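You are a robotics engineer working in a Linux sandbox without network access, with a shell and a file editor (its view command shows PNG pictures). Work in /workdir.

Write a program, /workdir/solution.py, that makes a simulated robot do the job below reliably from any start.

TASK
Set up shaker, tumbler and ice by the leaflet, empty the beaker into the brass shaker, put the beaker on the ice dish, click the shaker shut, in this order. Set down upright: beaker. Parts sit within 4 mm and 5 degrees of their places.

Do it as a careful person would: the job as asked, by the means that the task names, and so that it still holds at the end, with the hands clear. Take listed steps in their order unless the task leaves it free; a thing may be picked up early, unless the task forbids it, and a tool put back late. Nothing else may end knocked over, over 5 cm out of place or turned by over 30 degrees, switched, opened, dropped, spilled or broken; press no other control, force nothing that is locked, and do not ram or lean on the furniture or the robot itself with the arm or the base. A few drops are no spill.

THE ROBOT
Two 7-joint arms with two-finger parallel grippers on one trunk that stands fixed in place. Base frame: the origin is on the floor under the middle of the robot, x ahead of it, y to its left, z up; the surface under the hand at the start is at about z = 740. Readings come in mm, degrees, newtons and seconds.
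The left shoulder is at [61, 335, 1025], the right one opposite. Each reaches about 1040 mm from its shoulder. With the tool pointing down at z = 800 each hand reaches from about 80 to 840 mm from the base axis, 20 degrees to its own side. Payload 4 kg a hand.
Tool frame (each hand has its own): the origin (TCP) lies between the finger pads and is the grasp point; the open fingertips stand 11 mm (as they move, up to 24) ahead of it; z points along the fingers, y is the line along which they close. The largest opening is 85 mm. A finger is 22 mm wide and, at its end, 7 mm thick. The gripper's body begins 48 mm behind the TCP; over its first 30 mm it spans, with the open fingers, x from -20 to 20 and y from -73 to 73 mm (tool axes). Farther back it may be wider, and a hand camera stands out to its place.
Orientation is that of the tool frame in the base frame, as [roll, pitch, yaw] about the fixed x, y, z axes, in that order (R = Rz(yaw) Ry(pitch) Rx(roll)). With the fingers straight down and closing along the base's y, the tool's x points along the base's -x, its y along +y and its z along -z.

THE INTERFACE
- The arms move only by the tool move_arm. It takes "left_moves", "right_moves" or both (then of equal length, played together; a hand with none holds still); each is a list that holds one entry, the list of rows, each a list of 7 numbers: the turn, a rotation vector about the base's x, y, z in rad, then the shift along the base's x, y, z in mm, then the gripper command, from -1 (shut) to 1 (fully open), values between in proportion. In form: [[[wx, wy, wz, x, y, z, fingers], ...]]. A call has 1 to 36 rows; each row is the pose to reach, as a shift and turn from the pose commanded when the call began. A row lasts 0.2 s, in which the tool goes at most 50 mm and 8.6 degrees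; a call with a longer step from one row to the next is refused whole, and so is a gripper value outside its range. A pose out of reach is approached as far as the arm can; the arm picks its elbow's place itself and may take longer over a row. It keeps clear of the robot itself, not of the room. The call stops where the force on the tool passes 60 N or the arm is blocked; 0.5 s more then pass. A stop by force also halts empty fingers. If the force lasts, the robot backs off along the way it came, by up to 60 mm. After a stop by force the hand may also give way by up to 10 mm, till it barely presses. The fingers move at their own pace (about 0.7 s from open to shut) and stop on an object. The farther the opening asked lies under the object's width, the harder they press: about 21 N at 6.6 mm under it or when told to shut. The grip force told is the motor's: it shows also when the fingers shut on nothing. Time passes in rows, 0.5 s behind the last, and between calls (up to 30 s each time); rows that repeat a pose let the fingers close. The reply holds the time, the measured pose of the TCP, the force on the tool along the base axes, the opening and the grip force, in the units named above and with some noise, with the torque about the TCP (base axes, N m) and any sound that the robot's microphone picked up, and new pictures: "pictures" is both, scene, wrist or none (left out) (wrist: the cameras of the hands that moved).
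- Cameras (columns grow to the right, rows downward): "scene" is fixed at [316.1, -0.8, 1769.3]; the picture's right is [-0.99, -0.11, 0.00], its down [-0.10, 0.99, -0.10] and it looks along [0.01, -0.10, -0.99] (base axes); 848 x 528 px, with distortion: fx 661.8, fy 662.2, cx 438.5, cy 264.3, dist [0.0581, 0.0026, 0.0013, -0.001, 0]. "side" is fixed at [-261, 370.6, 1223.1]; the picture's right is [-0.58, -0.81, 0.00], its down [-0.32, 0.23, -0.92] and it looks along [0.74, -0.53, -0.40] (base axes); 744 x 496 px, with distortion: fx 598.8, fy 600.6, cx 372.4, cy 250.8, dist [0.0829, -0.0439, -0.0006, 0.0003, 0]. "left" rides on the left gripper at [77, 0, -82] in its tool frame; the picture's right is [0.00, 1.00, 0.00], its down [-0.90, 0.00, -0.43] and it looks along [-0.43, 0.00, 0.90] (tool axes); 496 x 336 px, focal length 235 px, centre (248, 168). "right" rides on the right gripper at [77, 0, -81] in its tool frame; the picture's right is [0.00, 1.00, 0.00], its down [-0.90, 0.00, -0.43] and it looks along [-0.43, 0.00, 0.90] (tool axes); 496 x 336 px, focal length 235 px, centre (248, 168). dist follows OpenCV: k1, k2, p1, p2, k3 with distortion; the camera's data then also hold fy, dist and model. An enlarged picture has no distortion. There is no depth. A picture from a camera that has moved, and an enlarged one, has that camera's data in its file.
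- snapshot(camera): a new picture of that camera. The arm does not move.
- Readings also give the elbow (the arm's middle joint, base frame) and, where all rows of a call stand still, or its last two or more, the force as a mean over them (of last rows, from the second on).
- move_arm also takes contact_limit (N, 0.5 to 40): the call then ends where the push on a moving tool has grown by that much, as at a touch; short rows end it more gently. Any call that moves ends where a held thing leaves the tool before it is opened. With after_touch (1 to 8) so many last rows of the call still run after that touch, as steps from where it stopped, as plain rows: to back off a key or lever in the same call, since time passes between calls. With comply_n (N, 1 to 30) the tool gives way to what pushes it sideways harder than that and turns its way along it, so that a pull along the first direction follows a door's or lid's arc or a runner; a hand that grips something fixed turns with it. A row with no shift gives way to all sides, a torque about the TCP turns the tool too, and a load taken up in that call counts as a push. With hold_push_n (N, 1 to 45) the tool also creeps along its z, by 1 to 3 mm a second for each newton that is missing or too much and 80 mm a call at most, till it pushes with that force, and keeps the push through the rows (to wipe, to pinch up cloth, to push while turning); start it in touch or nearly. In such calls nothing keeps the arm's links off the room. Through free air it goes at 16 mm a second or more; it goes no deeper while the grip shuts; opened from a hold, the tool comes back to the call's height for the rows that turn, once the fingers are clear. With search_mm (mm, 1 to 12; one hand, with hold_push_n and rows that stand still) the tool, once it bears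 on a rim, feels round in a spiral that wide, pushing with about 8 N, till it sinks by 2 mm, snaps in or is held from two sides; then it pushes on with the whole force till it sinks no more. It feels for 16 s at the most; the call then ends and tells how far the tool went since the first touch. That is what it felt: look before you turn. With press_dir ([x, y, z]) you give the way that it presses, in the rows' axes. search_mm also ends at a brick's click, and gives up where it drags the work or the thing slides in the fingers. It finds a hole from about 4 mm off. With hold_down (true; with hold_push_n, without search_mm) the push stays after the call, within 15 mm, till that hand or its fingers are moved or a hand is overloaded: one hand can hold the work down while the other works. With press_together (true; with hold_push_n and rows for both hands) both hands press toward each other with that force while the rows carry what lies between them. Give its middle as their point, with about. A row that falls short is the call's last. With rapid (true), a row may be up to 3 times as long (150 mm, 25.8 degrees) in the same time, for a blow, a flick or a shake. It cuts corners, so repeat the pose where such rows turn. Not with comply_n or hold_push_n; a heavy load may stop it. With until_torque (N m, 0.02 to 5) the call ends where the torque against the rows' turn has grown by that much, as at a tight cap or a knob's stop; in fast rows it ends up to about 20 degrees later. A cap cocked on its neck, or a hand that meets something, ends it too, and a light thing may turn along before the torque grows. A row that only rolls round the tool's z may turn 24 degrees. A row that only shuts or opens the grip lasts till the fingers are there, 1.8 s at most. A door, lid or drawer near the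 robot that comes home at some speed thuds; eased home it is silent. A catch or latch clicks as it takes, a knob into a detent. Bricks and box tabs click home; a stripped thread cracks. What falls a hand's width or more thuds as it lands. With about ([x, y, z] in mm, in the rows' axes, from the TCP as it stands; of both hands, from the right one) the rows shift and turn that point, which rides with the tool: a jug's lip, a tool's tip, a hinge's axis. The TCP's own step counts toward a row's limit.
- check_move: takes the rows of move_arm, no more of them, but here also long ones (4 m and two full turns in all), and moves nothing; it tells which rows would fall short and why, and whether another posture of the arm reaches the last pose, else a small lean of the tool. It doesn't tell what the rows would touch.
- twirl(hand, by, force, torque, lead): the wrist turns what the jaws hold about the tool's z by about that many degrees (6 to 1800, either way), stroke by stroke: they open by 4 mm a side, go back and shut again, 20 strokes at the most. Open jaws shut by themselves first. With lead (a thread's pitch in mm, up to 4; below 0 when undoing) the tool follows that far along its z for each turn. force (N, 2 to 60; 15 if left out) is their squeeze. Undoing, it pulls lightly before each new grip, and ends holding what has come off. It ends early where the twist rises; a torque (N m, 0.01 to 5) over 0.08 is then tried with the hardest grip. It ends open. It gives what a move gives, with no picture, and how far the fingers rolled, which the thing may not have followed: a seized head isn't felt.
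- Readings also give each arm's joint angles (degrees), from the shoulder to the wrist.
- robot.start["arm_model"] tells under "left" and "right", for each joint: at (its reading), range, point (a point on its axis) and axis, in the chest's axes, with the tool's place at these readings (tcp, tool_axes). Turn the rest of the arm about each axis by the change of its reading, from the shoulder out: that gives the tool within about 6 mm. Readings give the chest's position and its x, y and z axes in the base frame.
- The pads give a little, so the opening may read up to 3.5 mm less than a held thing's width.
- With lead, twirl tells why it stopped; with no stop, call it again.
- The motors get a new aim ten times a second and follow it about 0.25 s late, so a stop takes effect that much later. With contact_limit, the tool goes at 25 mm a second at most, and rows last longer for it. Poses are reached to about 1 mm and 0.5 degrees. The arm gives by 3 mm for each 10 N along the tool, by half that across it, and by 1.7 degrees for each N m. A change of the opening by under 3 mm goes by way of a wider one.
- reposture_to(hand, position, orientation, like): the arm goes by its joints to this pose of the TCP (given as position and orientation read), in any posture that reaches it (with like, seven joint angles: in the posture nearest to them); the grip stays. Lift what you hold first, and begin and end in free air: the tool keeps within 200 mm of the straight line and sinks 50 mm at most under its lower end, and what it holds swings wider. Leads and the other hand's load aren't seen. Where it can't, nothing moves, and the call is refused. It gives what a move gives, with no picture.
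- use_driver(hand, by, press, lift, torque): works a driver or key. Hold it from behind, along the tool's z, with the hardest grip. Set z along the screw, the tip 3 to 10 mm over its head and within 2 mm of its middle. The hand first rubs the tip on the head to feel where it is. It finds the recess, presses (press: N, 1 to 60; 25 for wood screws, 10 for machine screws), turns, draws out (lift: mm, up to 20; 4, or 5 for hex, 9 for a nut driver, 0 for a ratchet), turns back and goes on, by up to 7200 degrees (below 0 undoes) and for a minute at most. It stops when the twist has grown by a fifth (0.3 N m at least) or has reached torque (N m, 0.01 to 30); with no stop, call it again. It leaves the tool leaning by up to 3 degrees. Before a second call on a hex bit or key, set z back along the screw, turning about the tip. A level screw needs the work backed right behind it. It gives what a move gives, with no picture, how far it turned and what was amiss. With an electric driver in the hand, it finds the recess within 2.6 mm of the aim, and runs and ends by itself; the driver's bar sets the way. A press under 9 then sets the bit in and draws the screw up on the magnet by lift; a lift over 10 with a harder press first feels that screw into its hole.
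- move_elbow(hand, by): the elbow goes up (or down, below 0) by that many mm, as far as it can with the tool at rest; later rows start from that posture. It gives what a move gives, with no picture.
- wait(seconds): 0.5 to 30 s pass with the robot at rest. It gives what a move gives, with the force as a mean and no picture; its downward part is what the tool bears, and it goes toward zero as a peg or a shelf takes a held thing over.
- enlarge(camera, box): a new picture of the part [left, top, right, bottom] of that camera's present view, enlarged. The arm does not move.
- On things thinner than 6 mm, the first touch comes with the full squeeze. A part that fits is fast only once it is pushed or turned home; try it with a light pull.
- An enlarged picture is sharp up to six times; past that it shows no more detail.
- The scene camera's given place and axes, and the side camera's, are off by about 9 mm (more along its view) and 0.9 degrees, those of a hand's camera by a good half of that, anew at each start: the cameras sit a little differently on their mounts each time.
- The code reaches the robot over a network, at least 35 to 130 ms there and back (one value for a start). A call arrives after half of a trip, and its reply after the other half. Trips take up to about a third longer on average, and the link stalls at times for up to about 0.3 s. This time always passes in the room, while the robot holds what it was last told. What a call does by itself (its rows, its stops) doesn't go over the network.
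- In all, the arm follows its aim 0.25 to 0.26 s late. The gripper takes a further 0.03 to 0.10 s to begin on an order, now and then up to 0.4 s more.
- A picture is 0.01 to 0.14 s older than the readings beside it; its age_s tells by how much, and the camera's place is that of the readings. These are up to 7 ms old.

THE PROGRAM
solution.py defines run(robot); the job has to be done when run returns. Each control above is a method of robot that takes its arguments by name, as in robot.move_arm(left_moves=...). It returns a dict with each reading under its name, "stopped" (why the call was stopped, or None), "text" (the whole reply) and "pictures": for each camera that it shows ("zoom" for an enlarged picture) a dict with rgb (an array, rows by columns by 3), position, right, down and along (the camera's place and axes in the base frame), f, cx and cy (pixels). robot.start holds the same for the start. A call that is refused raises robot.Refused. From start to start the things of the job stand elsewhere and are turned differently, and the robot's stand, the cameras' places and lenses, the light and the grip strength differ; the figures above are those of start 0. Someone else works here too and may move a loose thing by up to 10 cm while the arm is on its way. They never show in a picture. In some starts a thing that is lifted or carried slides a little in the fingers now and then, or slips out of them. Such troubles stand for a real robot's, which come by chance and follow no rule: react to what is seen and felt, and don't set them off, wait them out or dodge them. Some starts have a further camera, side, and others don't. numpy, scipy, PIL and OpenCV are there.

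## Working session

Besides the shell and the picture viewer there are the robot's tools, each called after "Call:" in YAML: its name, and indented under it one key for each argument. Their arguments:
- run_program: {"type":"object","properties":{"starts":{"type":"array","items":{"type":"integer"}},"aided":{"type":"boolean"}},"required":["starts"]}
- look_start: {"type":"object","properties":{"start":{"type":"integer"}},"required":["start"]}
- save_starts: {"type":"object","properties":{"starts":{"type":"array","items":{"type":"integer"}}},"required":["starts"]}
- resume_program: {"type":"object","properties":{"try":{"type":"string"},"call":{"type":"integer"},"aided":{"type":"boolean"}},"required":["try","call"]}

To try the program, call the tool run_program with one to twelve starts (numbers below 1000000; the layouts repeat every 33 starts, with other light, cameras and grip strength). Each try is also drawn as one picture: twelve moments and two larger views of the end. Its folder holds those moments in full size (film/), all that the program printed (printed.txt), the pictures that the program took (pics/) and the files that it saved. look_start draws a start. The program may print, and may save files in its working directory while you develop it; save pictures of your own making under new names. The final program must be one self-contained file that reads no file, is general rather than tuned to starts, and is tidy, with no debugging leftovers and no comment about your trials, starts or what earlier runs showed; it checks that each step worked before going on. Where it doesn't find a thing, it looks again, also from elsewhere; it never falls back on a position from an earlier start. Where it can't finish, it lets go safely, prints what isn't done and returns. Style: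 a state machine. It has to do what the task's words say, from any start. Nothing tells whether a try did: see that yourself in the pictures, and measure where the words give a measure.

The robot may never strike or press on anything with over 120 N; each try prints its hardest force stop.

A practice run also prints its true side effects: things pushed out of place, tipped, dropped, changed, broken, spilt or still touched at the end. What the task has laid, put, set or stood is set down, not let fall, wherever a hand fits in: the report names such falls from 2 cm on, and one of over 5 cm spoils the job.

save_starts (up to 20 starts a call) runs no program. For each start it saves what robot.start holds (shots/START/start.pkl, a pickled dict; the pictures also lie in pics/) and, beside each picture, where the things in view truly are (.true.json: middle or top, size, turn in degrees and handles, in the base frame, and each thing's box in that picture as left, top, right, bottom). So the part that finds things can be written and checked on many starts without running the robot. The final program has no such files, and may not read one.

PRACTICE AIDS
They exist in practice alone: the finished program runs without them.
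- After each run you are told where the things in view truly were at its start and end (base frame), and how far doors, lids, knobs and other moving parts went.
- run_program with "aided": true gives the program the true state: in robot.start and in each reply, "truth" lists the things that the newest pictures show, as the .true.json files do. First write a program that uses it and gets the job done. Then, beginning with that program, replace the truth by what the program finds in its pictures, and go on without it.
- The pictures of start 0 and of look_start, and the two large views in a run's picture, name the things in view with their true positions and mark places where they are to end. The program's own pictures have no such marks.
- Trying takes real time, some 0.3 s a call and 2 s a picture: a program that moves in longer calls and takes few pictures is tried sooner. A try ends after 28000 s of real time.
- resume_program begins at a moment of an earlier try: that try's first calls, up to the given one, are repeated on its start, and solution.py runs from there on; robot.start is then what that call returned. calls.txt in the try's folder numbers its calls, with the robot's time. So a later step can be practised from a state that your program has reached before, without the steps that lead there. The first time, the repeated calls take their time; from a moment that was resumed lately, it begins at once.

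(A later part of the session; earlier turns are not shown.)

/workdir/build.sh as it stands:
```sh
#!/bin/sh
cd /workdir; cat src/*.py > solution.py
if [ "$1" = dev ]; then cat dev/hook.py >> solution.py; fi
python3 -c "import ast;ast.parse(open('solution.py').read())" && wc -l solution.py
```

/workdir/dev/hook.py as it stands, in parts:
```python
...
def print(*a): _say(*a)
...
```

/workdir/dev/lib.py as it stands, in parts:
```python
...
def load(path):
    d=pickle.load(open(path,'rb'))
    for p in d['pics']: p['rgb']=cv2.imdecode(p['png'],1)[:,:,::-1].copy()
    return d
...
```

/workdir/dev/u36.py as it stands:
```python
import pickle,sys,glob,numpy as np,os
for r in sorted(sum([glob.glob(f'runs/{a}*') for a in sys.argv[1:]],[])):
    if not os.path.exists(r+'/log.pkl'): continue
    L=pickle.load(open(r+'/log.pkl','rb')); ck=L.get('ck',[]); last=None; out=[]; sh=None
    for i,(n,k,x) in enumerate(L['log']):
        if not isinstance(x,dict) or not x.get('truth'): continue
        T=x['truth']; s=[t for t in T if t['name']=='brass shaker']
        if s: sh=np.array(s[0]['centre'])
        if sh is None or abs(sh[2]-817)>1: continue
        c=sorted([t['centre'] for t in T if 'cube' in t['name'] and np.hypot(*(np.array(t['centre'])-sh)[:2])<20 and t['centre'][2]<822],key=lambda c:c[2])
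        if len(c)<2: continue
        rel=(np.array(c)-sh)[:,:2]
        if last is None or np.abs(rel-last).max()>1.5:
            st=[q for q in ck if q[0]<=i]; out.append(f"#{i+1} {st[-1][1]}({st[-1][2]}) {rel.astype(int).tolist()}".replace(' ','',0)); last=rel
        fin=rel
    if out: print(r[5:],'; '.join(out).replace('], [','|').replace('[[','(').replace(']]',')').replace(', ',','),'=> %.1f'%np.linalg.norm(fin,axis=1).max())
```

```bash
cd /workdir && cat src/20_view.py src/30_shapes.py
```

```text
# ---------------------------------------------------------------- pictures

class View:
    """A picture free of distortion, with its camera's data."""

    def __init__(self, picture, mount=None, hidden=None):
        self.rgb = picture["rgb"]
        self.f, self.centre = float(picture["f"]), np.array([picture["cx"], picture["cy"]], float) - 0.5
        axes = np.column_stack([picture[name] for name in ("right", "down", "along")])
        self.told = Pose(picture["position"], Rotation.from_matrix(axes).as_matrix())
        self.mount = mount or Pose()
        self.hidden = hidden
        self._slopes = {}

    @property
    def camera(self):
        return self.told @ self.mount

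    def project(self, points):
        """Pixels and depths of the points."""
        q = self.camera.local(points)
        depth = np.maximum(q[..., 2], 1e-3)
        return self.centre + self.f * q[..., :2] / depth[..., None], depth

    def shows(self, pixels, border=3, masked=True):
        height, width = self.rgb.shape[:2]
        inside = (pixels > border).all(-1) & (pixels < (width - 1 - border, height - 1 - border)).all(-1)
        if masked and self.hidden is not None:
            at = np.where(inside[..., None], pixels, 0).astype(int)
            inside &= ~self.hidden[at[..., 1], at[..., 0]]
        return inside

    def colours(self, points):
        """Which of the points the picture shows, and the colours there."""
        pixels = self.project(points)[0]
        shown = self.shows(pixels)
        at = np.round(pixels[shown]).astype(int)
        return shown, self.rgb[at[:, 1], at[:, 0]].astype(float)

    def slopes(self, by_warmth):
        """How the colour changes at each pixel; or just its warmth, in which shadows and gleams make no edges."""
        if by_warmth not in self._slopes:
            image = np.dstack([60 * np.exp(np.clip(warmth(self.rgb), 0.03, 0.25) / 0.25)] * 3) if by_warmth else self.rgb
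            self._slopes[by_warmth] = colour_slopes(image, 0.8)
        return self._slopes[by_warmth]

    def plan(self, grid, z):
        """The picture as a map of the level plane at height z, and where that map is valid."""
        camera = self.camera
        K = np.array([[self.f, 0, self.centre[0]], [0, self.f, self.centre[1]], [0, 0, 1]])
        onto = np.column_stack([[grid.step, 0, 0], [0, grid.step, 0], np.append(grid.low, z) - camera.p])
        H = K @ camera.R.T @ onto
        free = np.ones(self.rgb.shape[:2], np.uint8) if self.hidden is None else (~self.hidden).astype(np.uint8)
        warped = cv2.warpPerspective(self.rgb, H, grid.size, flags=cv2.INTER_LINEAR | cv2.WARP_INVERSE_MAP,
                                     borderMode=cv2.BORDER_REPLICATE)
        valid = cv2.warpPerspective(free, H, grid.size, flags=cv2.INTER_NEAREST | cv2.WARP_INVERSE_MAP)
        ahead = H[2, 0] * np.arange(grid.size[0]) + H[2, 1] * np.arange(grid.size[1])[:, None] + H[2, 2] > 0
        return warped, (valid > 0) & ahead


class Grid:
    """A level raster; its columns run along x and its rows along y."""

    def __init__(self, low, high, step):
        self.low, self.step = np.array(low[:2], float), step
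        self.size = tuple(int(n) + 1 for n in (np.array(high[:2]) - self.low) / step)

    def place(self, row, column, z):
        return np.array([*(self.low + self.step * np.array([column, row])), z])

    def points(self, z):
        rows, columns = np.mgrid[:self.size[1], :self.size[0]] * self.step
        return np.dstack([columns + self.low[0], rows + self.low[1], np.full(rows.shape, z)])


def colour_slopes(rgb, blur):
    """At each pixel the sums of dx dx, dx dy and dy dy over the colours."""
    image = cv2.GaussianBlur(np.log(rgb.astype(np.float32) + 25), (0, 0), blur)
    dx, dy = (cv2.Scharr(image, -1, *order, scale=1 / 32) for order in ((1, 0), (0, 1)))
    ones = np.ones((1, 3), np.float32)
    return cv2.merge([cv2.transform(a * b, ones) for a, b in ((dx, dx), (dx, dy), (dy, dy))])


def edge_strength(slopes, nx, ny):
    """How much more the colour changes across the direction (nx, ny) than along it."""
    xx, xy, yy = slopes[..., 0], slopes[..., 1], slopes[..., 2]
    across = np.maximum(nx * nx * xx + 2 * nx * ny * xy + ny * ny * yy, 0)
    return np.sqrt(across) - np.sqrt(np.maximum(xx + yy - across, 0))


def warmth(rgb):
    """Near 0 for grey things and larger for wood and brass."""
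    rgb = np.asarray(rgb, np.float32)
    return (rgb[..., 0] - rgb[..., 2]) / (rgb[..., 0] + rgb[..., 2] + 20)


def brassiness(rgb):
    """From 0 for wood and grey things to 1 for brass."""
    rgb = np.asarray(rgb, np.float32)
    yellow = (rgb[..., 1] - rgb[..., 2]) / (rgb[..., 1] + rgb[..., 2] + 12)
    return np.clip((yellow - 0.31) / 0.15, 0, 1)


def redness(rgb):
    """Larger for the drink than for anything else."""
    rgb = np.asarray(rgb, np.float32)
    return (rgb[..., 0] + rgb[..., 2] - 2 * rgb[..., 1]) / (rgb.sum(-1) + 40)


def peaks(score, count, apart):
    """The highest cells of a map, each some cells apart from the others."""
    score, found = score.astype(np.float32), []
    for _ in range(count):
        row, column = np.unravel_index(np.argmax(score), score.shape)
        found.append((float(score[row, column]), row, column))
        score[max(0, row - apart):row + apart + 1, max(0, column - apart):column + apart + 1] = -np.inf
    return found


# ---------------------------------------------------------------- fitting outlines to edges

class Edges:
    """The picture edges that lie near a shape's outline, as distances in mm across it."""

    KEPT = 5

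    def __init__(self, shape, pose, views, reach, others=()):
        parts = [self.search(shape, pose, view, k, reach, others) for k, view in enumerate(views)]
        parts = [part for part in parts if part]
        self.count = sum(len(part[0]) for part in parts)
        if parts:
            self.points, self.normals, self.offsets, self.strengths, self.grain, self.view = (
                np.concatenate(a) for a in zip(*parts))

    def search(self, shape, pose, view, number, reach, others):
        camera = view.camera
        pixel, depth = view.project(pose(shape.middle))
        if not view.shows(pixel, -view.f * (shape.radius + shape.height) / depth, masked=False):
            return None
        points, tangents = shape.outline(pose.local(camera.p))
        points, tangents = pose(points), tangents @ pose.R.T
        pixels, depth = view.project(points)
        keep = view.shows(pixels) & (depth > 30)
        for other in others:
            keep[keep] = ~other.hides(points[keep], camera.p)
        if keep.sum() < 4:
            return None
        points, tangents, pixels, depth = (a[keep] for a in (points, tangents, pixels, depth))
        normals = unit(np.cross(points - camera.p, tangents))
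        flat = (normals @ camera.R)[:, :2]
        grain = depth / view.f * np.linalg.norm(flat, axis=1)
        flat = unit(flat).astype(np.float32)
        span = int(np.clip(reach / np.median(grain), 3, 150)) + 1
        path = pixels[:, None] + np.arange(-span, span + 1)[:, None] * flat[:, None]
        slopes = cv2.remap(view.slopes(shape.by_warmth), path.astype(np.float32), None, cv2.INTER_LINEAR)
        strength = np.maximum(edge_strength(slopes, flat[:, :1], flat[:, 1:]), 0) * view.shows(path, 1)
        before, here, after = strength[:, :-2], strength[:, 1:-1], strength[:, 2:]
        tops = np.where((here > before) & (here >= after), here, 0)
        where = np.arange(1 - span, span) + 0.5 * (before - after) / np.minimum(before - 2 * here + after, -1e-9)
        best = np.argsort(-tops / (1 + (where / span) ** 2), axis=1)[:, :self.KEPT]
        tops, where = np.take_along_axis(tops, best, 1), np.take_along_axis(where, best, 1)
        offsets = np.where(tops > 0, where, 1e3) * grain[:, None]
        strengths = tops ** 2 / (tops ** 2 + shape.contrast ** 2)
        return points, normals, offsets, strengths, grain, np.full(len(points), number)

    def levers(self, about):
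        """How far a shift and a turn about that point carry each point across the outline."""
        return np.hstack([self.normals, np.cross(self.points - about, self.normals)])

    def match(self, moved, slack):
        width = np.hypot(slack, 0.7 * self.grain)
        return self.strengths * np.exp(-0.5 * ((self.offsets - moved[..., None]) / width[:, None]) ** 2), width

    def settle(self, levers, starts, stiffness, slacks, rest=0.0):
        """From each start, the small move that lays the outline best onto edges; gives the best one."""
        moves = np.array(starts, float)
        for slack in slacks:
            for _ in range(3):
                fit, width = self.match(moves @ levers.T, slack)
                total = fit.sum(2)
                goal = (fit * self.offsets).sum(2) / (total + 1e-9)
                weighted = (total / (total + 0.15) / width ** 2)[:, :, None] * levers
                moves = np.linalg.solve(levers.T @ weighted + np.diag(stiffness),
                                        ((goal[:, None] @ weighted)[:, 0] + stiffness * rest)[..., None])[..., 0]
        merit = self.match(moves @ levers.T, slacks[-1])[0].max(2).sum(1)
        return moves[np.argmax(merit - 0.1 * (moves - rest) ** 2 @ stiffness)]

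    def score(self, doubt=0.0):
        """From 0 to 1, how well edges lie on the points; doubt counts as so many points with no edge."""
        if not self.count:
            return 0.0
        return float(self.match(np.zeros(self.count), 0.4)[0].max(1).sum() / (self.count + doubt))


def fit_pose(shape, pose, views, reach, others=(), freedom=None):
    """Fits a pose that is off by up to reach; gives it with the share of its outline that is seen.

    freedom holds how far the pose is expected to shift along, and turn about, the base's axes.
    """
    freedom = np.array(freedom if freedom is not None else [30, 30, 30, 30, 30, 30], float)
    freedom[3:] = np.radians(freedom[3:])
    spread = np.minimum(freedom, 0.5 * reach / np.array([1, 1, 1] + [1.5 * shape.radius] * 3))
    starts = np.vstack([np.zeros(6), np.random.default_rng(0).normal(size=(11, 6)) * spread])
    done = np.zeros(6)
    for width, slacks in ((1.5 * reach, (reach / 3, reach / 6)), (reach / 2 + 1, (reach / 6, 0.7)), (2, (0.5, 0.3))):
        edges = Edges(shape, pose, views, width, others)
        if edges.count < 12:
            return pose, 0.0
        middle = pose(shape.middle)
        move = edges.settle(edges.levers(middle), starts, 1 / freedom ** 2, slacks, -done)
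        pose = pose.turned(Rotation.from_rotvec(move[3:]).as_matrix(), middle).shifted(move[:3])
        done, starts = done + move, np.zeros((1, 6))
    return pose, Edges(shape, pose, views, 2, others).score(0.4 * min(shape.radius, 45) * len(views) ** 0.5)


def best_fit(fits):
    return max(fits, key=lambda fit: fit[1])


def fit_mount(shape, pose, views):
    """Corrects the mount that the views share, by a thing that stands level; gives its pose and fit."""
    mount = views[0].mount
    stiffness = 1 / np.array([20, 20, 1e-3, 1e-5, 1e-5, 0.2, 6, 6, 6, 0.012, 0.012, 0.012]) ** 2
    spread = np.array([8, 8, 0, 0, 0, 0.04, 4, 4, 4, 0.008, 0.008, 0.008])
    starts = np.vstack([np.zeros(12), np.random.default_rng(0).normal(size=(24, 12)) * spread])
    for reach, slacks in ((24, (5, 3, 2)), (5, (2, 1, 0.6)), (2, (0.5, 0.3)), (1.5, (0.3, 0.15))):
        edges = Edges(shape, pose, views, reach)
        if edges.count < 60:
            return pose, 0.0
        by_camera = np.zeros((edges.count, 6))
        for k, view in enumerate(views):
            levers = -edges.levers(view.camera.p)[edges.view == k]
            by_camera[edges.view == k] = np.hstack([levers[:, :3] @ view.camera.R, levers[:, 3:] @ view.camera.R])
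        rest = np.concatenate([np.zeros(6), -mount.p, -rotvec(mount.R)])
        move = edges.settle(np.hstack([edges.levers(pose.p), by_camera]), starts, stiffness, slacks, rest)
        starts = np.zeros((1, 12))
        pose = pose.turned(Rotation.from_rotvec(move[3:6]).as_matrix(), pose.p).shifted(move[:3])
        moved = mount @ Pose(move[6:9], Rotation.from_rotvec(move[9:]).as_matrix())
        mount.p, mount.R = moved.p, moved.R
    return pose, Edges(shape, pose, views, 2).score()


# ---------------------------------------------------------------- shapes
# A shape's origin is the middle of its foot. Its outline, as seen from an eye in its own frame,
# is a set of points with their tangents; its distance is below zero inside it.

def circle(radius, z, count=None, x=0.0):
    count = count or int(max(16, radius * 1.5))
    a = (np.arange(count) + 0.5) * 2 * np.pi / count
    return (np.column_stack([x + radius * np.cos(a), radius * np.sin(a), np.full(count, z)]),
            np.column_stack([-np.sin(a), np.cos(a), np.zeros(count)]))


def stroke(start, end, spacing=4.0):
    start, end = np.array(start, float), np.array(end, float)
    count = int(np.linalg.norm(end - start) / spacing) + 2
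    return np.linspace(start, end, count), np.tile(unit(end - start), (count, 1))


def joined(lines):
    return np.vstack([line[0] for line in lines]), np.vstack([line[1] for line in lines])


def only(line, keep):
    return line[0][keep], line[1][keep]


def oblong(half_x, half_y, corner, z, corner_points=12):
    """A level rounded oblong, run anticlockwise."""
    x, y = half_x - corner, half_y - corner
    points, tangents = circle(corner, z, corner_points)
    corners = (points + np.sign(points) * [x, y, 0], tangents)
    return joined([corners, stroke([half_x, -y, z], [half_x, y, z]), stroke([x, half_y, z], [-x, half_y, z]),
                   stroke([-half_x, y, z], [-half_x, -y, z]), stroke([-x, -half_y, z], [x, -half_y, z])])


def facing(line, eye):
    """How far the eye stands on the outer side of each point of a level, anticlockwise line."""
    return ((eye - line[0]) * np.cross(line[1], UP)).sum(1)


class Shape:
    """Its edges are of about that contrast, in colour or in warmth alone; a clear one hides nothing."""

    contrast, by_warmth, clear = 0.04, False, False


class Block(Shape):
    """A shape that fills a box."""

    def __init__(self, length, width, height):
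        self.half = np.array([length, width, height]) / 2
        self.height, self.middle = height, UP * height / 2
        self.radius = float(np.hypot(length, width) / 2)

    def distance(self, points):
        out = np.abs(points - self.middle) - self.half
        return np.linalg.norm(np.maximum(out, 0), axis=-1) + np.minimum(out.max(-1), 0)

    def top(self, points):
        """The height of its upper face at the points' x and y."""
        return np.where((np.abs(points[..., :2]) < self.half[:2]).all(-1), self.height, -1e3)

    def skin(self):
        """Points on its surface, the lowest first."""
        return self.middle + self.half * [(x, y, z) for z in (-1, 0, 1) for x in (-1, 0, 1) for y in (-1, 0, 1)]


class Wall(Block):
    """The wall at the table's right end; it is never in the way of a look."""

    clear = True
    FROM_STAND = 720.0


class Stand(Block):
    """The slate stand; its wells are given by their place along it and their radius."""

    WELLS = {"shaker": (48.0, 36.0), "tumbler": (-54.0, 31.8)}
    FLOOR = 7.8

    def outline(self, eye):
        rim = oblong(100, 50, 13, 18.5)
        lines = [only(rim, facing(rim, eye) < 0)]
        for x, radius in self.WELLS.values():
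            lip, floor = circle(radius + 0.7, 18.3, x=x), circle(radius, self.FLOOR - 0.3, x=x)
            lines += [only(lip, facing(lip, eye) > 0.08 * eye[2]), only(floor, facing(floor, eye) < -0.05 * eye[2])]
        return joined(lines)


class Dish(Block):
    """The shiny dish shows best where its steel ends and the wood begins."""

    contrast, by_warmth = 0.1, True
    FLOOR = 4.0

    def outline(self, eye):
        return oblong(95.5, 39.5, 14.5, 7.2)

    def top(self, points):
        return np.where((np.abs(points[..., :2]) < self.half[:2] - 4).all(-1), self.FLOOR, super().top(points))


class Cube(Block):
    contrast, clear = 0.02, True

    def outline(self, eye):
        seen, lines = eye - self.middle, []
        for along, a, b in ((0, 1, 2), (1, 2, 0), (2, 0, 1)):
            for sa, sb in ((1, 1), (1, -1), (-1, 1), (-1, -1)):
                if sa * seen[a] > 18.5 or sb * seen[b] > 18.5:
                    mid = self.middle + 17.7 * (sa * np.eye(3)[a] + sb * np.eye(3)[b])
                    lines.append(stroke(mid - 14 * np.eye(3)[along], mid + 14 * np.eye(3)[along], 3))
        return joined(lines) if lines else (np.zeros((0, 3)), np.zeros((0, 3)))


class CubeFromAbove(Cube):
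    """Its rounded corners tell it from a cube that shows through it."""

    contrast = 0.05

    def outline(self, eye):
        return oblong(18.5, 18.5, 3, 34, 20)


class CubeEdge(Cube):
    """One edge of its top."""

    LINE = stroke([17.7, -14, 36.2], [17.7, 14, 36.2], 3.3)

    def outline(self, eye):
        return self.LINE


class Leaflet(Shape):
    """The card on its easel; its origin is the middle of its lower edge, and it leans back along x."""

    radius, height = 290.0, 265.0
    SLOPE = np.array([153.0, 0.0, 265.0])
    middle = SLOPE / 4

    def outline(self, eye):
        side = np.array([0, 210.0, 0])
        return joined([stroke(-side, side, 6)] + [stroke(s * side, s * side + self.SLOPE / 2, 6) for s in (1, -1)])

    def distance(self, points):
        x, y, z = np.moveaxis(points, -1, 0)
        out = np.stack([points @ unit([-self.SLOPE[2], 0, self.SLOPE[0]]), np.abs(y) - 210, z - 265, x - 200], -1)
        return np.linalg.norm(np.maximum(out, 0), axis=-1) + np.minimum(out.max(-1), 0)


class Round(Shape):
    """A body of revolution, by its profile of (radius, height) and the rings that show as edges.

    With a bead, its one ring is the middle of a round rim of that radius. Rings of the radii in under show from below.
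    """

    def __init__(self, profile, rings, bead=0.0, clear=False, under=()):
        self.profile, self.rings, self.bead, self.clear = np.array(profile, float), rings, bead, clear
        self.under = [(radius, 0) for radius in under]
        self.contrast = 0.03 if clear else 0.04
        self.radius, self.height = self.profile.max(0)
        self.middle = UP * self.height / 2
        steps = np.diff(self.profile, axis=0)
        self.normals = np.vstack([[0, -1], unit(np.column_stack([steps[:, 1], -steps[:, 0]])), [0, 1]])

    def radius_at(self, z):
        return np.interp(z, self.profile[:, 1], self.profile[:, 0])

    def skin(self):
        """Points on its surface, the lowest first."""
        heights = np.union1d(self.profile[:, 1], np.arange(0, self.height, 12))
        return np.vstack([circle(self.radius_at(z), z, 16)[0] for z in heights])

    def near_side(self, eye):
        """Points on that part of its outer wall which the eye sees."""
        points = []
        for a, b, normal in zip(self.profile, self.profile[1:], self.normals[1:]):
            for radius, z in np.linspace(a, b, int(np.linalg.norm(b - a) / 6) + 2)[1:-1]:
                ring = circle(radius, z, 16)
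                square = facing(ring, eye) * normal[0] + (eye[2] - z) * normal[1]
                points.append(ring[0][square > 0.15 * np.linalg.norm(eye)])
        return np.vstack(points)

    def outline(self, eye):
        rings = ([] if self.bead else self.rings) + (self.under if eye[2] < 0 else [])
        lines = [circle(*ring) for ring in rings]
        for k, corner in enumerate(self.profile[:-1]):
            if tuple(corner) not in rings:
                ring = circle(*corner)
                out, up = facing(ring, eye), eye[2] - corner[1]
                below, above = (out * n[0] + up * n[1] for n in self.normals[k:k + 2])
                lines.append(only(ring, below * above < 0))
        for a, b, normal in zip(self.profile, self.profile[1:], self.normals[1:]):
            if normal[0] > 0.3 and b[1] - a[1] > 4:
                cosine = (a[0] - normal[1] / normal[0] * (eye[2] - a[1])) / max(np.hypot(*eye[:2]), 1e-6)
                for side in (1, -1) if abs(cosine) < 0.95 else ():
                    out = level(azimuth_of(eye) + side * np.degrees(np.arccos(cosine)))
                    line = stroke(a[0] * out + a[1] * UP, b[0] * out + b[1] * UP)
                    lines.append(only(line, slice(1, -1)))
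        points, tangents = joined(lines)
        ray = points[:, None] + np.geomspace(1.5, 110, 16)[:, None] * unit(eye - points)[:, None]
        z = ray[..., 2]
        inside = (np.hypot(ray[..., 0], ray[..., 1]) < self.radius_at(z) - 0.5) & (z > 0.2) & (z < self.height - 0.2)
        lines = [only((points, tangents), ~inside.any(1))]
        if self.bead:
            points, tangents = circle(*self.rings[0])
            across = self.bead * unit(np.cross(points - eye, tangents))
            under = (eye[2] < self.height) & (facing((points, tangents), eye) < 0)
            lines += [only((points + side * across, tangents), ~under) for side in (1, -1)]
        return joined(lines)

    def distance(self, points):
        r, z = np.hypot(points[..., 0], points[..., 1]), points[..., 2]
        corners = np.vstack([[0, 0], self.profile, [0, self.height]])
        here, least = np.stack([r, z], -1), np.inf
        for a, b in zip(corners, corners[1:]):
            part = np.clip((here - a) @ (b - a) / ((b - a) @ (b - a)), 0, 1)
            least = np.minimum(least, np.linalg.norm(here - a - part[..., None] * (b - a), axis=-1))
        return np.where((r < self.radius_at(z)) & (z > 0) & (z < self.height), -least, least)


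SHAPES = {
    "unseen": Block(1100, 800, 140),
    "wall": Wall(3000, 100, 2500),
    "board": Block(660, 210, 10),
    "stand": Stand(200, 100, 20),
    "dish": Dish(190, 78, 9),
    "cube": Cube(37, 37, 37),
    "leaflet": Leaflet(),
    "shaker": Round([(33.4, 0), (35.0, 3), (41.5, 117.3)], [(40.5, 116.4)], bead=0.55),
    "tumbler": Round([(29.5, 0), (32.8, 71.5)], [(31.8, 70.4)], bead=1.1, clear=True, under=[29.5]),
    "beaker": Round([(26.3, 0), (28.8, 111.3)], [(27.8, 110)], bead=1.05, clear=True),
    "strainer": Round([(36, 0), (37.5, 7), (41.1, 7.5), (41.1, 8.4), (5, 8.8), (5, 14), (8, 14.5), (7.6, 26.4), (6.5, 27)],
                      [(41.1, 8.4), (35.4, 8.7), (7.6, 26.4)], under=[36]),
    "lid": Round([(43.4, 0), (43.4, 10.4), (39.8, 20), (32, 31), (19.8, 41), (19.8, 58)], [(19.15, 57.8)],
                 bead=0.6, under=[43.4, 42]),
    "cap": Round([(22.3, 0), (22.3, 19.9), (19.9, 23.6), (1, 23.7)], [(22.3, 19.9), (19.9, 23.6)], under=[22.3, 20.2]),
}
# From close by, the tumbler shows best by the dark bands just within its rim and its foot.
CLOSE_SHAPES = {**SHAPES, "tumbler": Round([(28, 0), (29.5, 1.5), (32.8, 71.5)], [(31, 70.8)], bead=0.9, clear=True)}


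class Thing:
    """Something on the table, where it was last seen."""

    def __init__(self, kind, pose, score=1.0):
        self.kind, self.shape, self.pose, self.score = kind, SHAPES[kind], pose, score
        self.size = float(np.hypot(self.shape.radius, self.shape.height / 2))

    @property
    def centre(self):
        return self.pose(self.shape.middle)

    def distance(self, points):
        return self.shape.distance(self.pose.local(points))

    def top(self, points):
        """The height of its upper face over or under the points."""
        local = self.pose.local(points)
        return self.pose(np.column_stack([local[:, :2], self.shape.top(local)]))[:, 2]

    def hides(self, points, eye):
        """Which of the points it keeps the eye from seeing."""
        rays = unit(eye - points)
        nearest = ((self.centre - points) * rays).sum(1)
        hidden = np.linalg.norm(points + np.maximum(nearest, 0)[:, None] * rays - self.centre, axis=1) < self.size
        if hidden.any():
            along = np.maximum(nearest[hidden, None] + np.linspace(-self.size, self.size, 11), 3)
            probes = points[hidden, None] + along[..., None] * rays[hidden, None]
            hidden[hidden] = (self.distance(probes) < -0.5).any(1)
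        return hidden


# ---------------------------------------------------------------- the hand's shape, in the tool frame

CAMERA_PLACE = np.array([77.0, 0.0, -82.0])


def fingertip(opening):
    """How far the fingertips stand ahead of the TCP."""
    return float(np.sqrt(57 ** 2 - (opening / 2 - 6.2) ** 2) - 33)


def finger_parts(opening):
    """Pad, backing, joint and links of a finger on the +y side: a half width in x and corners (y, z)."""
    y, z = opening / 2, fingertip(opening)
    knuckle = np.array([np.interp(opening, [0, 37, 85], [58, 68, 73]), np.interp(opening, [0, 37, 85], [-68, -76, -90])])
    return [(11, [(y, z), (y + 7, z), (y + 7, z - 40), (y, z - 40)]),
            (11, [(y + 7, z - 6), (y + 13.5, z - 7), (y + 13.5, z - 39), (y + 7, z - 39)]),
            (13.5, [(y + 13.5, z - 39), (y + 30, z - 46), (y + 31, z - 55), (y + 13.5, z - 56)]),
            (13.5, [(y + 31, z - 50), tuple(knuckle), tuple(knuckle - [13, 4]), (y + 18, z - 56)]),
            (19.5, [(y + 1, z - 43), (y + 13, z - 41), (19, -85), (7, -85)]),
            (20, [(0, -55), (24, -55), (38, -85), (0, -85)])]


def finger_mask(view, tool, opening, margin):
    """The pixels of a hand's view that its own fingers cover."""
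    mask = np.zeros(view.rgb.shape[:2], np.uint8)
    for half, corners in finger_parts(opening):
        for side in (1, -1):
            points = np.array([[x, side * (y + dy), z + dz] for y, z in corners for x in (-half - margin, half + margin)
                               for dy in (-margin, margin) for dz in (-margin, margin)])
            pixels, depth = view.project(tool(points))
            pixels = np.clip(pixels[depth > 5], -2e4, 2e4).astype(np.int32)
            cv2.fillConvexPoly(mask, cv2.convexHull(pixels), 1)
    return mask > 0


def hand_body(opening):
    """Balls that fill the hand and the wrist, as centres and radii."""
    balls = []
    for half, corners in finger_parts(opening):
        for a, b in zip(corners, corners[1:] + corners[:1]):
            for y, z in np.linspace(a, b, int(np.hypot(a[0] - b[0], a[1] - b[1]) / 9) + 1, endpoint=False):
                balls += [(x, side * y, z, 0) for x in (-half, 0, half) for side in (1, -1)]
    balls += [(0, 0, -112, 40), (0, 0, -145, 45), (0, 0, -185, 47), (0, 0, -230, 47), (0, 0, -275, 50), (0, 0, -315, 55)]
    balls += [(82 + x, y, -93 + x / 2, 18) for x in (-12, 12) for y in (-12, 12)] + [(55, 0, -125, 18)]
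    balls += [(60, y, -185, 28) for y in (-25, 0, 25)] + [(-45, 0, -150, 28)]
    balls = np.array(balls, float)
    return balls[:, :3], balls[:, 3]
```

```bash
cd /workdir && ./build.sh dev
```

```text
2412 solution.py
```

Call:
run_program:
  starts: [331,334,337,341,345,348,357]
  aided: true

```text
start 331: the program ran to its end; ended at 515 s after 349 calls; force stops 0; side effects: none; picture: runs/053_start331/film.png
truly, at the start (base frame, mm): brass shaker middle [664.0, 113.0, 799.0], turned -101.0 degrees; low tumbler middle [621.0, -96.0, 786.0], turned -165.0 degrees; big ice cube middle [455.0, 220.0, 772.0], turned -3.0 degrees; big ice cube middle [455.0, 158.0, 772.0], turned 4.0 degrees; big ice cube middle [455.0, 96.0, 772.0], turned -1.0 degrees; beaker middle [599.0, 294.0, 796.0], turned 134.0 degrees; ice dish middle [455.0, 158.0, 754.0], turned -90.0 degrees; strainer insert middle [586.0, -433.0, 759.0], turned 119.0 degrees; domed shaker lid middle [402.0, -278.0, 777.0], turned 138.0 degrees; shaker cap middle [417.0, -406.0, 757.0], turned -117.0 degrees; slate stand middle [518.0, -70.0, 760.0], turned -90.0 degrees; shaker board middle [518.0, -70.0, 745.0], turned -90.0 degrees
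truly, at the end (base frame, mm): brass shaker middle [518.0, -23.0, 817.0], turned -131.0 degrees; low tumbler middle [517.0, -123.0, 794.0], turned 114.0 degrees; big ice cube middle [518.0, -22.0, 817.0], turned 0.0 degrees; big ice cube middle [516.0, -122.0, 784.0], turned 0.0 degrees; big ice cube middle [518.0, -24.0, 780.0], turned 0.0 degrees; beaker middle [455.0, 158.0, 810.0], turned 118.0 degrees; ice dish middle [455.0, 158.0, 754.0], turned -90.0 degrees; strainer insert middle [518.0, -23.0, 882.0], turned 125.0 degrees; domed shaker lid middle [518.0, -23.0, 896.0], turned 142.0 degrees; shaker cap middle [518.0, -23.0, 919.0], turned -115.0 degrees
The job is done. real 806 mem 447

start 334: the program ran to its end; ended at 522 s after 345 calls; force stops 0; side effects: none; picture: runs/053_start334/film.png
truly, at the start (base frame, mm): brass shaker middle [589.0, 127.0, 809.0], turned 177.0 degrees; low tumbler middle [662.0, -194.0, 776.0], turned -158.0 degrees; big ice cube middle [455.0, 220.0, 772.0], turned -3.0 degrees; big ice cube middle [455.0, 158.0, 772.0], turned 4.0 degrees; big ice cube middle [455.0, 96.0, 772.0], turned -1.0 degrees; beaker middle [637.0, 287.0, 796.0], turned 97.0 degrees; ice dish middle [455.0, 158.0, 754.0], turned -90.0 degrees; strainer insert middle [371.0, -366.0, 753.0], turned -66.0 degrees; domed shaker lid middle [373.0, -54.0, 774.0], turned -147.0 degrees; shaker cap middle [530.0, -247.0, 762.0], turned -47.0 degrees
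truly, at the end (base frame, mm): brass shaker middle [518.0, -22.0, 817.0], turned 177.0 degrees; low tumbler middle [518.0, -123.0, 794.0], turned 142.0 degrees; big ice cube middle [519.0, -21.0, 817.0], turned 0.0 degrees; big ice cube middle [517.0, -122.0, 784.0], turned 0.0 degrees; big ice cube middle [518.0, -21.0, 780.0], turned -1.0 degrees; beaker middle [456.0, 158.0, 810.0], turned 82.0 degrees; ice dish middle [455.0, 158.0, 754.0], turned -90.0 degrees; strainer insert middle [518.0, -22.0, 882.0], turned -65.0 degrees; domed shaker lid middle [518.0, -22.0, 896.0], turned -147.0 degrees; shaker cap middle [518.0, -22.0, 919.0], turned -46.0 degrees
The job is done. real 808 mem 439

start 337: the program ran to its end; ended at 590 s after 374 calls; force stops 0; side effects: none; picture: runs/053_start337/film.png
truly, at the start (base frame, mm): brass shaker middle [551.0, 149.0, 809.0], turned 178.0 degrees; low tumbler middle [596.0, -110.0, 782.0], turned -122.0 degrees; big ice cube middle [405.0, 270.0, 768.0], turned -3.0 degrees; big ice cube middle [405.0, 208.0, 768.0], turned 4.0 degrees; big ice cube middle [398.0, 156.0, 772.0], turned 42.0 degrees; beaker middle [562.0, 279.0, 806.0], turned 77.0 degrees; ice dish middle [381.0, 145.0, 754.0], turned -176.0 degrees; strainer insert middle [511.0, -336.0, 763.0], turned -107.0 degrees; domed shaker lid middle [464.0, -189.0, 779.0], turned -164.0 degrees; shaker cap middle [378.0, -52.0, 762.0], turned -87.0 degrees; slate stand middle [468.0, -20.0, 760.0], turned -90.0 degrees; shaker board middle [468.0, -20.0, 745.0], turned -90.0 degrees
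truly, at the end (base frame, mm): brass shaker middle [470.0, 27.0, 817.0], turned -136.0 degrees; low tumbler middle [468.0, -75.0, 794.0], turned -164.0 degrees; big ice cube middle [470.0, 28.0, 780.0], turned 0.0 degrees; big ice cube middle [469.0, 29.0, 817.0], turned 0.0 degrees; big ice cube middle [468.0, -74.0, 784.0], turned 90.0 degrees; beaker middle [380.0, 144.0, 810.0], turned 68.0 degrees; ice dish middle [381.0, 145.0, 754.0], turned -176.0 degrees; strainer insert middle [469.0, 28.0, 882.0], turned -107.0 degrees; domed shaker lid middle [470.0, 27.0, 896.0], turned -165.0 degrees; shaker cap middle [470.0, 27.0, 919.0], turned -146.0 degrees
Trouble: the fingers do not hold the lid as they should
The job is done. real 901 mem 440

start 341: the program ran to its end; ended at 519 s after 347 calls; force stops 0; side effects: none; picture: runs/053_start341/film.png
truly, at the start (base frame, mm): brass shaker middle [660.0, 181.0, 799.0], turned -120.0 degrees; low tumbler middle [654.0, -140.0, 776.0], turned -15.0 degrees; big ice cube middle [455.0, 270.0, 772.0], turned -3.0 degrees; big ice cube middle [455.0, 208.0, 772.0], turned 4.0 degrees; big ice cube middle [455.0, 146.0, 772.0], turned -1.0 degrees; beaker middle [559.0, 307.0, 806.0], turned 14.0 degrees; ice dish middle [455.0, 208.0, 754.0], turned -90.0 degrees; strainer insert middle [522.0, -322.0, 763.0], turned 41.0 degrees; domed shaker lid middle [378.0, -104.0, 775.0], turned -18.0 degrees; shaker cap middle [396.0, -350.0, 757.0], turned 74.0 degrees; slate stand middle [518.0, -20.0, 760.0], turned -90.0 degrees; shaker board middle [518.0, -20.0, 745.0], turned -90.0 degrees
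truly, at the end (base frame, mm): brass shaker middle [519.0, 28.0, 817.0], turned -111.0 degrees; low tumbler middle [519.0, -75.0, 794.0], turned -21.0 degrees; big ice cube middle [520.0, -75.0, 784.0], turned 0.0 degrees; big ice cube middle [520.0, 30.0, 780.0], turned 0.0 degrees; big ice cube middle [519.0, 29.0, 817.0], turned -1.0 degrees; beaker middle [455.0, 208.0, 810.0], turned -2.0 degrees; ice dish middle [455.0, 208.0, 754.0], turned -90.0 degrees; strainer insert middle [519.0, 29.0, 882.0], turned 42.0 degrees; domed shaker lid middle [519.0, 28.0, 896.0], turned -9.0 degrees; shaker cap middle [519.0, 28.0, 919.0], turned 14.0 degrees
The job is done. real 797 mem 439

start 345: the program ran to its end; ended at 552 s after 358 calls; force stops 0; side effects: none; picture: runs/053_start345/film.png
truly, at the start (base frame, mm): brass shaker middle [592.0, 140.0, 809.0], turned -89.0 degrees; low tumbler middle [655.0, -142.0, 776.0], turned 178.0 degrees; big ice cube middle [455.0, 220.0, 772.0], turned -3.0 degrees; big ice cube middle [455.0, 158.0, 772.0], turned 4.0 degrees; big ice cube middle [455.0, 96.0, 772.0], turned -1.0 degrees; beaker middle [568.0, 320.0, 796.0], turned 114.0 degrees; ice dish middle [455.0, 158.0, 754.0], turned -90.0 degrees; strainer insert middle [415.0, -384.0, 763.0], turned -40.0 degrees; domed shaker lid middle [654.0, -15.0, 775.0], turned 54.0 degrees; shaker cap middle [674.0, -254.0, 752.0], turned 110.0 degrees
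truly, at the end (base frame, mm): brass shaker middle [519.0, -24.0, 817.0], turned -30.0 degrees; low tumbler middle [518.0, -122.0, 794.0], turned 172.0 degrees; big ice cube middle [519.0, -22.0, 817.0], turned 0.0 degrees; big ice cube middle [517.0, -123.0, 784.0], turned 0.0 degrees; big ice cube middle [519.0, -25.0, 780.0], turned 0.0 degrees; beaker middle [455.0, 158.0, 810.0], turned 104.0 degrees; ice dish middle [455.0, 158.0, 754.0], turned -90.0 degrees; strainer insert middle [519.0, -23.0, 882.0], turned -39.0 degrees; domed shaker lid middle [519.0, -24.0, 896.0], turned 52.0 degrees; shaker cap middle [519.0, -24.0, 919.0], turned 110.0 degrees
The job is done. real 853 mem 439

start 348: the program ran to its end; ended at 604 s after 384 calls; force stops 0; side effects: none; picture: runs/053_start348/film.png
truly, at the start (base frame, mm): brass shaker middle [561.0, 45.0, 803.0], turned 39.0 degrees; low tumbler middle [570.0, -235.0, 776.0], turned 22.0 degrees; big ice cube middle [355.0, 220.0, 772.0], turned -3.0 degrees; big ice cube middle [355.0, 158.0, 772.0], turned 4.0 degrees; big ice cube middle [355.0, 96.0, 772.0], turned -1.0 degrees; beaker middle [484.0, 236.0, 806.0], turned -179.0 degrees; ice dish middle [355.0, 158.0, 754.0], turned -90.0 degrees; strainer insert middle [478.0, -363.0, 763.0], turned 25.0 degrees; domed shaker lid middle [442.0, -235.0, 779.0], turned 89.0 degrees; shaker cap middle [269.0, -215.0, 752.0], turned -175.0 degrees; slate stand middle [418.0, -70.0, 760.0], turned -90.0 degrees; shaker board middle [418.0, -70.0, 745.0], turned -90.0 degrees
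truly, at the end (base frame, mm): brass shaker middle [419.0, -22.0, 817.0], turned 10.0 degrees; low tumbler middle [417.0, -123.0, 794.0], turned -24.0 degrees; big ice cube middle [417.0, -122.0, 784.0], turned 1.0 degrees; big ice cube middle [418.0, -21.0, 817.0], turned 0.0 degrees; big ice cube middle [419.0, -20.0, 780.0], turned 0.0 degrees; beaker middle [354.0, 158.0, 810.0], turned 165.0 degrees; ice dish middle [355.0, 158.0, 754.0], turned -90.0 degrees; strainer insert middle [419.0, -22.0, 882.0], turned 24.0 degrees; domed shaker lid middle [419.0, -22.0, 896.0], turned 89.0 degrees; shaker cap middle [419.0, -22.0, 919.0], turned -176.0 degrees
Trouble: the fingers do not hold the strainer as they should
The job is done. real 891 mem 439

start 357: the program ran to its end; ended at 583 s after 388 calls; force stops 0; side effects: none; picture: runs/053_start357/film.png
truly, at the start (base frame, mm): brass shaker middle [593.0, 106.0, 809.0], turned -20.0 degrees; low tumbler middle [641.0, -156.0, 782.0], turned -12.0 degrees; big ice cube middle [455.0, 220.0, 772.0], turned -3.0 degrees; big ice cube middle [455.0, 158.0, 772.0], turned 4.0 degrees; big ice cube middle [455.0, 96.0, 772.0], turned -1.0 degrees; beaker middle [651.0, 241.0, 796.0], turned 28.0 degrees; ice dish middle [455.0, 158.0, 754.0], turned -90.0 degrees; strainer insert middle [577.0, -445.0, 753.0], turned 155.0 degrees; domed shaker lid middle [648.0, -20.0, 776.0], turned 90.0 degrees; shaker cap middle [568.0, -291.0, 762.0], turned -81.0 degrees; slate stand middle [518.0, -70.0, 760.0], turned -90.0 degrees; shaker board middle [518.0, -70.0, 745.0], turned -90.0 degrees
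truly, at the end (base frame, mm): brass shaker middle [520.0, -22.0, 817.0], turned -36.0 degrees; low tumbler middle [518.0, -125.0, 794.0], turned 27.0 degrees; big ice cube middle [520.0, -24.0, 817.0], turned 0.0 degrees; big ice cube middle [519.0, -125.0, 784.0], turned 0.0 degrees; big ice cube middle [521.0, -23.0, 780.0], turned 0.0 degrees; beaker middle [455.0, 157.0, 810.0], turned 4.0 degrees; ice dish middle [455.0, 158.0, 754.0], turned -90.0 degrees; strainer insert middle [519.0, -22.0, 882.0], turned 154.0 degrees; domed shaker lid middle [520.0, -22.0, 896.0], turned 90.0 degrees; shaker cap middle [520.0, -22.0, 919.0], turned -86.0 degrees
Trouble: the fingers do not hold the cap as they should
The job is done. real 866 mem 439
```

```bash
cd /workdir; python3 dev/u36.py 053 | cut -c1-250; for r in runs/053*; do echo $r; grep -A14 "choose lid" $r/log.txt | grep -E "choose lid|down|snap|Trouble|check" | head -7 | cut -c1-140; done
```

```text
053_start331 #188 release(cube 1) (0,-1|0,1) => 1.0
053_start334 #186 release(cube 2) (0,0|0,1) => 1.4
053_start337 #187 release(cube 2) (0,1|0,2) => 2.2
053_start341 #186 release(cube 1) (1,1|0,0) => 2.2
053_start345 #188 release(cube 1) (-1,1|-1,3); #198 check(cube 1) (0,-1|0,1) => 2.0
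053_start348 #192 release(cube 2) (0,1|0,1) => 2.0
053_start357 #190 release(cube 1) (1,1|1,0); #200 check(cube 1) (1,-1|0,-2) => 2.0
runs/053_start331
[425s #286] choose lid right grip [ 0.  0. 62.] head 29 lean 12
  #301 down [-0.8 -0.3  7.3] head 30 miss 0 [ 0.5 -0.2 -0.6]
[455s #309]  check 0.54 off [ 0.  -0.3  0. ] err[ 0.8 -0.3 -2.2] t0/0 free 0.60 err[ 0.7 -0.6  0.1] t0/0
   #313 stopped in row 20 (right hand): TOUCH's line, as far along as  ['heard: snap'] [519.3 -22.7 948.9] [1.2 0.1 2.8] 32.7
[472s #320]  check 0.56 off [ 0.  -0.3  0. ] err[ 0.9 -0.3 -0.2] t0/0 free 0.62 err[ 0.7 -0.4  1.1] t0/0
runs/053_start334
[433s #284] choose lid right grip [ 0.  0. 62.] head 60 lean 7
  #299 down [-1.2 -1.2  5.9] head 60 miss 0 [ 0.9  0.  -1.2]
[464s #307]  check 0.56 off [ 0.4 -0.2  0. ] err[ 1.   0.8 -2.2] t0/0 free 0.63 err[0.7 0.5 0.4] t0/0
   #311 stopped in row 21 (right hand): TOUCH's line, as far along as  ['heard: snap'] [520.3 -21.3 948.6] [ 1.4 -0.7  1.9] 31.9
[481s #318]  check 0.59 off [-0.  -0.4  0. ] err[ 0.5  0.6 -0.2] t0/0 free 0.61 err[0.3 0.6 1.1] t1/0
runs/053_start337
[462s #287] choose lid right grip [ 0.  0. 62.] head 60 lean 0
Trouble: the fingers do not hold the lid as they should
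[486s #312] choose lid right grip [ 0.  0. 62.] head 30 lean 0
  #328 down [-0.3 -0.9  7.5] head 30 miss 0 [-0.3 -0.2 -1.6]
[524s #336]  check 0.58 off [-0.1 -0.5  0. ] err[-0.6  1.2 -2.2] t0/0 free 0.65 err[-0.9  0.9  0.4] t0/0
   #340 stopped in row 21 (right hand): TOUCH's line, as far along as  ['heard: snap'] [471.   28.8 948.8] [-0.6 -0.3  0.7] 32.2
[542s #347]  check 0.59 off [-0.1 -0.6  0. ] err[-1.6  1.1 -0.2] t0/0 free 0.64 err[-1.8  0.9  1. ] t0/0
runs/053_start341
[431s #286] choose lid right grip [ 0.  0. 62.] head 15 lean 7
  #301 down [-0.2  0.4  6.8] head 15 miss 0 [-0.1  1.1 -0.3]
[460s #309]  check 0.56 off [-0.4 -0.3  0. ] err[-0.3 -0.4 -2.2] t0/0 free 0.62 err[-0.5 -0.7  0.3] t0/0
   #313 stopped in row 23 (right hand): TOUCH's line, as far along as  ['heard: snap'] [519.6  27.6 948.9] [ 0.5 -0.8  1.8] 31.3
[476s #320]  check 0.58 off [-0.6 -0.3  0. ] err[-0.5 -0.4 -0.2] t0/0 free 0.60 err[-0.6 -0.5  1. ] t0/0
runs/053_start345
[464s #297] choose lid right grip [-3.7 -2.2 63.3] head 30 lean 12
  #312 down [-0.3 -0.9  7.2] head 30 miss 0 [ 0.4  0.2 -1.6]
[493s #320]  check 0.52 off [-0.1 -0.1  0. ] err[-0.3  0.5 -2.2] t0/0 free 0.57 err[-0.6  0.1  0. ] t0/0
   #324 stopped in row 19 (right hand): TOUCH's line, as far along as  ['heard: snap'] [519.2 -23.4 948.7] [-0.7  0.2  1.9] 31.6
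[509s #331]  check 0.58 off [-0.2 -0.4  0. ] err[-0.4  0.3 -0.2] t0/0 free 0.58 err[-0.5  0.3  0.3] t0/0
runs/053_start348
[500s #319] choose lid right grip [ 0.  0. 62.] head 75 lean 0
  #334 down [ 0.4 -1.1  8.6] head 75 miss 0 [-0.6  0.4 -0.9]
[532s #342]  check 0.55 off [-0.1 -0.4  0. ] err[ 0.5  0.6 -2.2] t0/0 free 0.62 err[ 0.3  0.4 -0.2] t0/0
   #348 stopped in row 17 (right hand): TOUCH's line, as far along as  ['heard: snap'] [419.1 -19.7 948.8] [-0.2  0.4  1.6] 31.5
[556s #355]  check 0.58 off [-0.2 -0.4  0. ] err[ 0.3  0.6 -0.2] t0/0 free 0.63 err[0.1 0.5 0.7] t0/0
runs/053_start357
[462s #299] choose lid right grip [-4.2 -1.1 63.3] head 15 lean 10
  #314 down [-0.5  0.1  7.8] head 15 miss 0 [-0.8 -0.1  0.8]
[492s #322]  check 0.54 off [0.7 0.  0. ] err[-0.5  1.2 -2.2] t0/0 free 0.59 err[-0.9  0.9 -0.1] t0/0
   #326 stopped in row 20 (right hand): TOUCH's line, as far along as  ['heard: snap'] [520.3 -21.6 948.6] [-0.9  0.5  2. ] 31.5
[509s #333]  check 0.56 off [0.5 0.1 0. ] err[-0.7  0.2 -0.2] t0/0 free 0.59 err[-0.9  0.1  0.9] t0/0
Trouble: the fingers do not hold the cap as they should
```

```bash
cd /workdir && for r in 337 348 357; do echo == $r; grep -B3 -A4 "Trouble" runs/053_start$r/log.txt | cut -c1-200; done; python3 - <<'EOF'
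import pickle
for r,name,a,b in ((337,'domed',286,296),(348,'strainer',0,0),(357,'cap',0,0)):
    L=pickle.load(open(f'/workdir/runs/053_start{r}/log.pkl','rb')); ck=L['ck']
    c=[k for k in ck if k[1]=='recover'][0][0]
    print(r)
    for i in range(c-7,c+1):
        n,k,x=L['log'][i]
        print('  ',i+1,n,x.get('clock'),x.get('right_position'),x.get('right_grip_width'),[t['centre'] for t in x.get('truth') or [] if name in t['name']])
EOF
```

```text
== 337
Done: the strainer in the shaker
[462s #287] choose lid right grip [ 0.  0. 62.] head 60 lean 0
  #290 hover 0.62 moved [-0.2 -0.8  0. ] err[-1.2  0.6  0. ] t0/0
Trouble: the fingers do not hold the lid as they should
[486s #312] stock leaflet 0.54 [761. -45. 806.] t0 | cap 0.64 [377. -51. 762.] t0 | lid 0.69 [ 444. -252.  779.] t0
[486s #312] choose lid right grip [ 0.  0. 62.] head 30 lean 0
  #316 hover 0.61 moved [-0.2  0.1  0. ] err[-1.5  1.4  0. ] t0/0
  #321 held 0.66 w40.2 prior err[-1.1 -0.   0.1] t0/0 fit err[-1.   1.5  1.1] t1/0
== 348
Done: the beaker emptied into the shaker and stood on the dish
[438s #269] choose strainer right grip [ 0.  0. 35.] head 15 lean 0
  #272 hover 0.74 moved [-0.4 -0.6 -0. ] err[-1.   0.1  0.5] t0/0
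Trouble: the fingers do not hold the strainer as they should
   #276 stopped in row 3 (right hand): the held thing left the tool; the commanded pose is now the [] [ 478.6 -361.7  792. ] [ 0.  -0.4  2.7] 0.0
[459s #294] stock leaflet 0.34 [683.  12. 806.] t0 | lid 0.66 [ 441. -234.  779.] t0 | cap 0.70 [ 269. -214.  752.] t0 | strainer 0.70 [ 436. -351.  764.] t0
[459s #294] choose strainer right grip [ 0.  0. 35.] head 15 lean 0
  #297 hover 0.72 moved [-0.7 -0.7 -0. ] err[-0.9 -0.1  0.5] t0/0
== 357
Done: the lid clicked on
[509s #333] choose cap right grip [ 0.  0. 32.] head 15 lean 0
  #336 hover 0.77 moved [-0.1 -0.1  0. ] err[-1.   0.5 -0.2] t0/0
Trouble: the fingers do not hold the cap as they should
   #356 elbow [172.8, -604.3, 1320.9] [208.7, -462.5, 1396.4] 
[536s #361] stock leaflet 0.56 [ 771. -144.  806.] t0 | cap 0.65 [ 497. -335.  762.] t0
[536s #361] choose cap right grip [ 0.  0. 32.] head 15 lean 0
  #364 hover 0.74 moved [-0.4 -0.3  0. ] err[-0.5  0.  -0.2] t0/0
337
   287 enlarge None None None [[464.0, -189.0, 779.0]]
   288 check_move None None None [[464.0, -189.0, 779.0]]
   289 move_arm 466.0 [462.9, -188.9, 884.2] 62.4 [[464.0, -189.0, 779.0]]
   290 enlarge None None None [[464.0, -189.0, 779.0]]
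   291 move_arm 467.2 [462.9, -186.3, 868.4] 62.4 [[449.0, -243.0, 779.0]]
   292 move_arm 470.1 [464.1, -187.3, 810.6] 62.4 [[445.0, -253.0, 779.0]]
   293 move_arm 471.6 [464.2, -187.2, 810.9] 0.1 [[445.0, -253.0, 779.0]]
   294 move_arm 473.4 [463.6, -186.5, 879.7] 0.1 [[445.0, -253.0, 779.0]]
348
   269 move_arm 437.5 [376.2, -615.4, 1045.2] 84.8 [[478.0, -363.0, 763.0]]
   270 check_move None None None [[478.0, -363.0, 763.0]]
   271 move_arm 440.2 [477.3, -363.6, 856.0] 36.4 [[478.0, -363.0, 763.0]]
   272 enlarge None None None [[478.0, -363.0, 763.0]]
   273 move_arm 441.4 [477.6, -362.3, 841.2] 36.4 [[438.0, -343.0, 763.0]]
   274 move_arm 444.3 [478.3, -361.6, 782.2] 36.4 [[433.0, -340.0, 763.0]]
   275 move_arm 445.6 [478.7, -361.7, 783.0] 0.0 [[436.0, -352.0, 764.0]]
   276 move_arm 446.6 [478.6, -361.7, 792.0] 0.0 [[436.0, -352.0, 763.0]]
357
   333 enlarge None None None [[568.0, -291.0, 762.0]]
   334 check_move None None None [[568.0, -291.0, 762.0]]
   335 move_arm 513.1 [565.3, -289.7, 852.4] 66.4 [[568.0, -291.0, 762.0]]
   336 enlarge None None None [[568.0, -291.0, 762.0]]
   337 move_arm 514.3 [567.0, -291.3, 839.9] 66.4 [[568.0, -291.0, 762.0]]
   338 move_arm 517.2 [569.3, -292.5, 779.9] 66.4 [[497.0, -335.0, 762.0]]
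   339 move_arm 518.6 [569.3, -292.5, 780.4] 0.0 [[497.0, -335.0, 762.0]]
   340 move_arm 520.5 [568.6, -291.4, 851.3] 0.0 [[497.0, -335.0, 762.0]]
```

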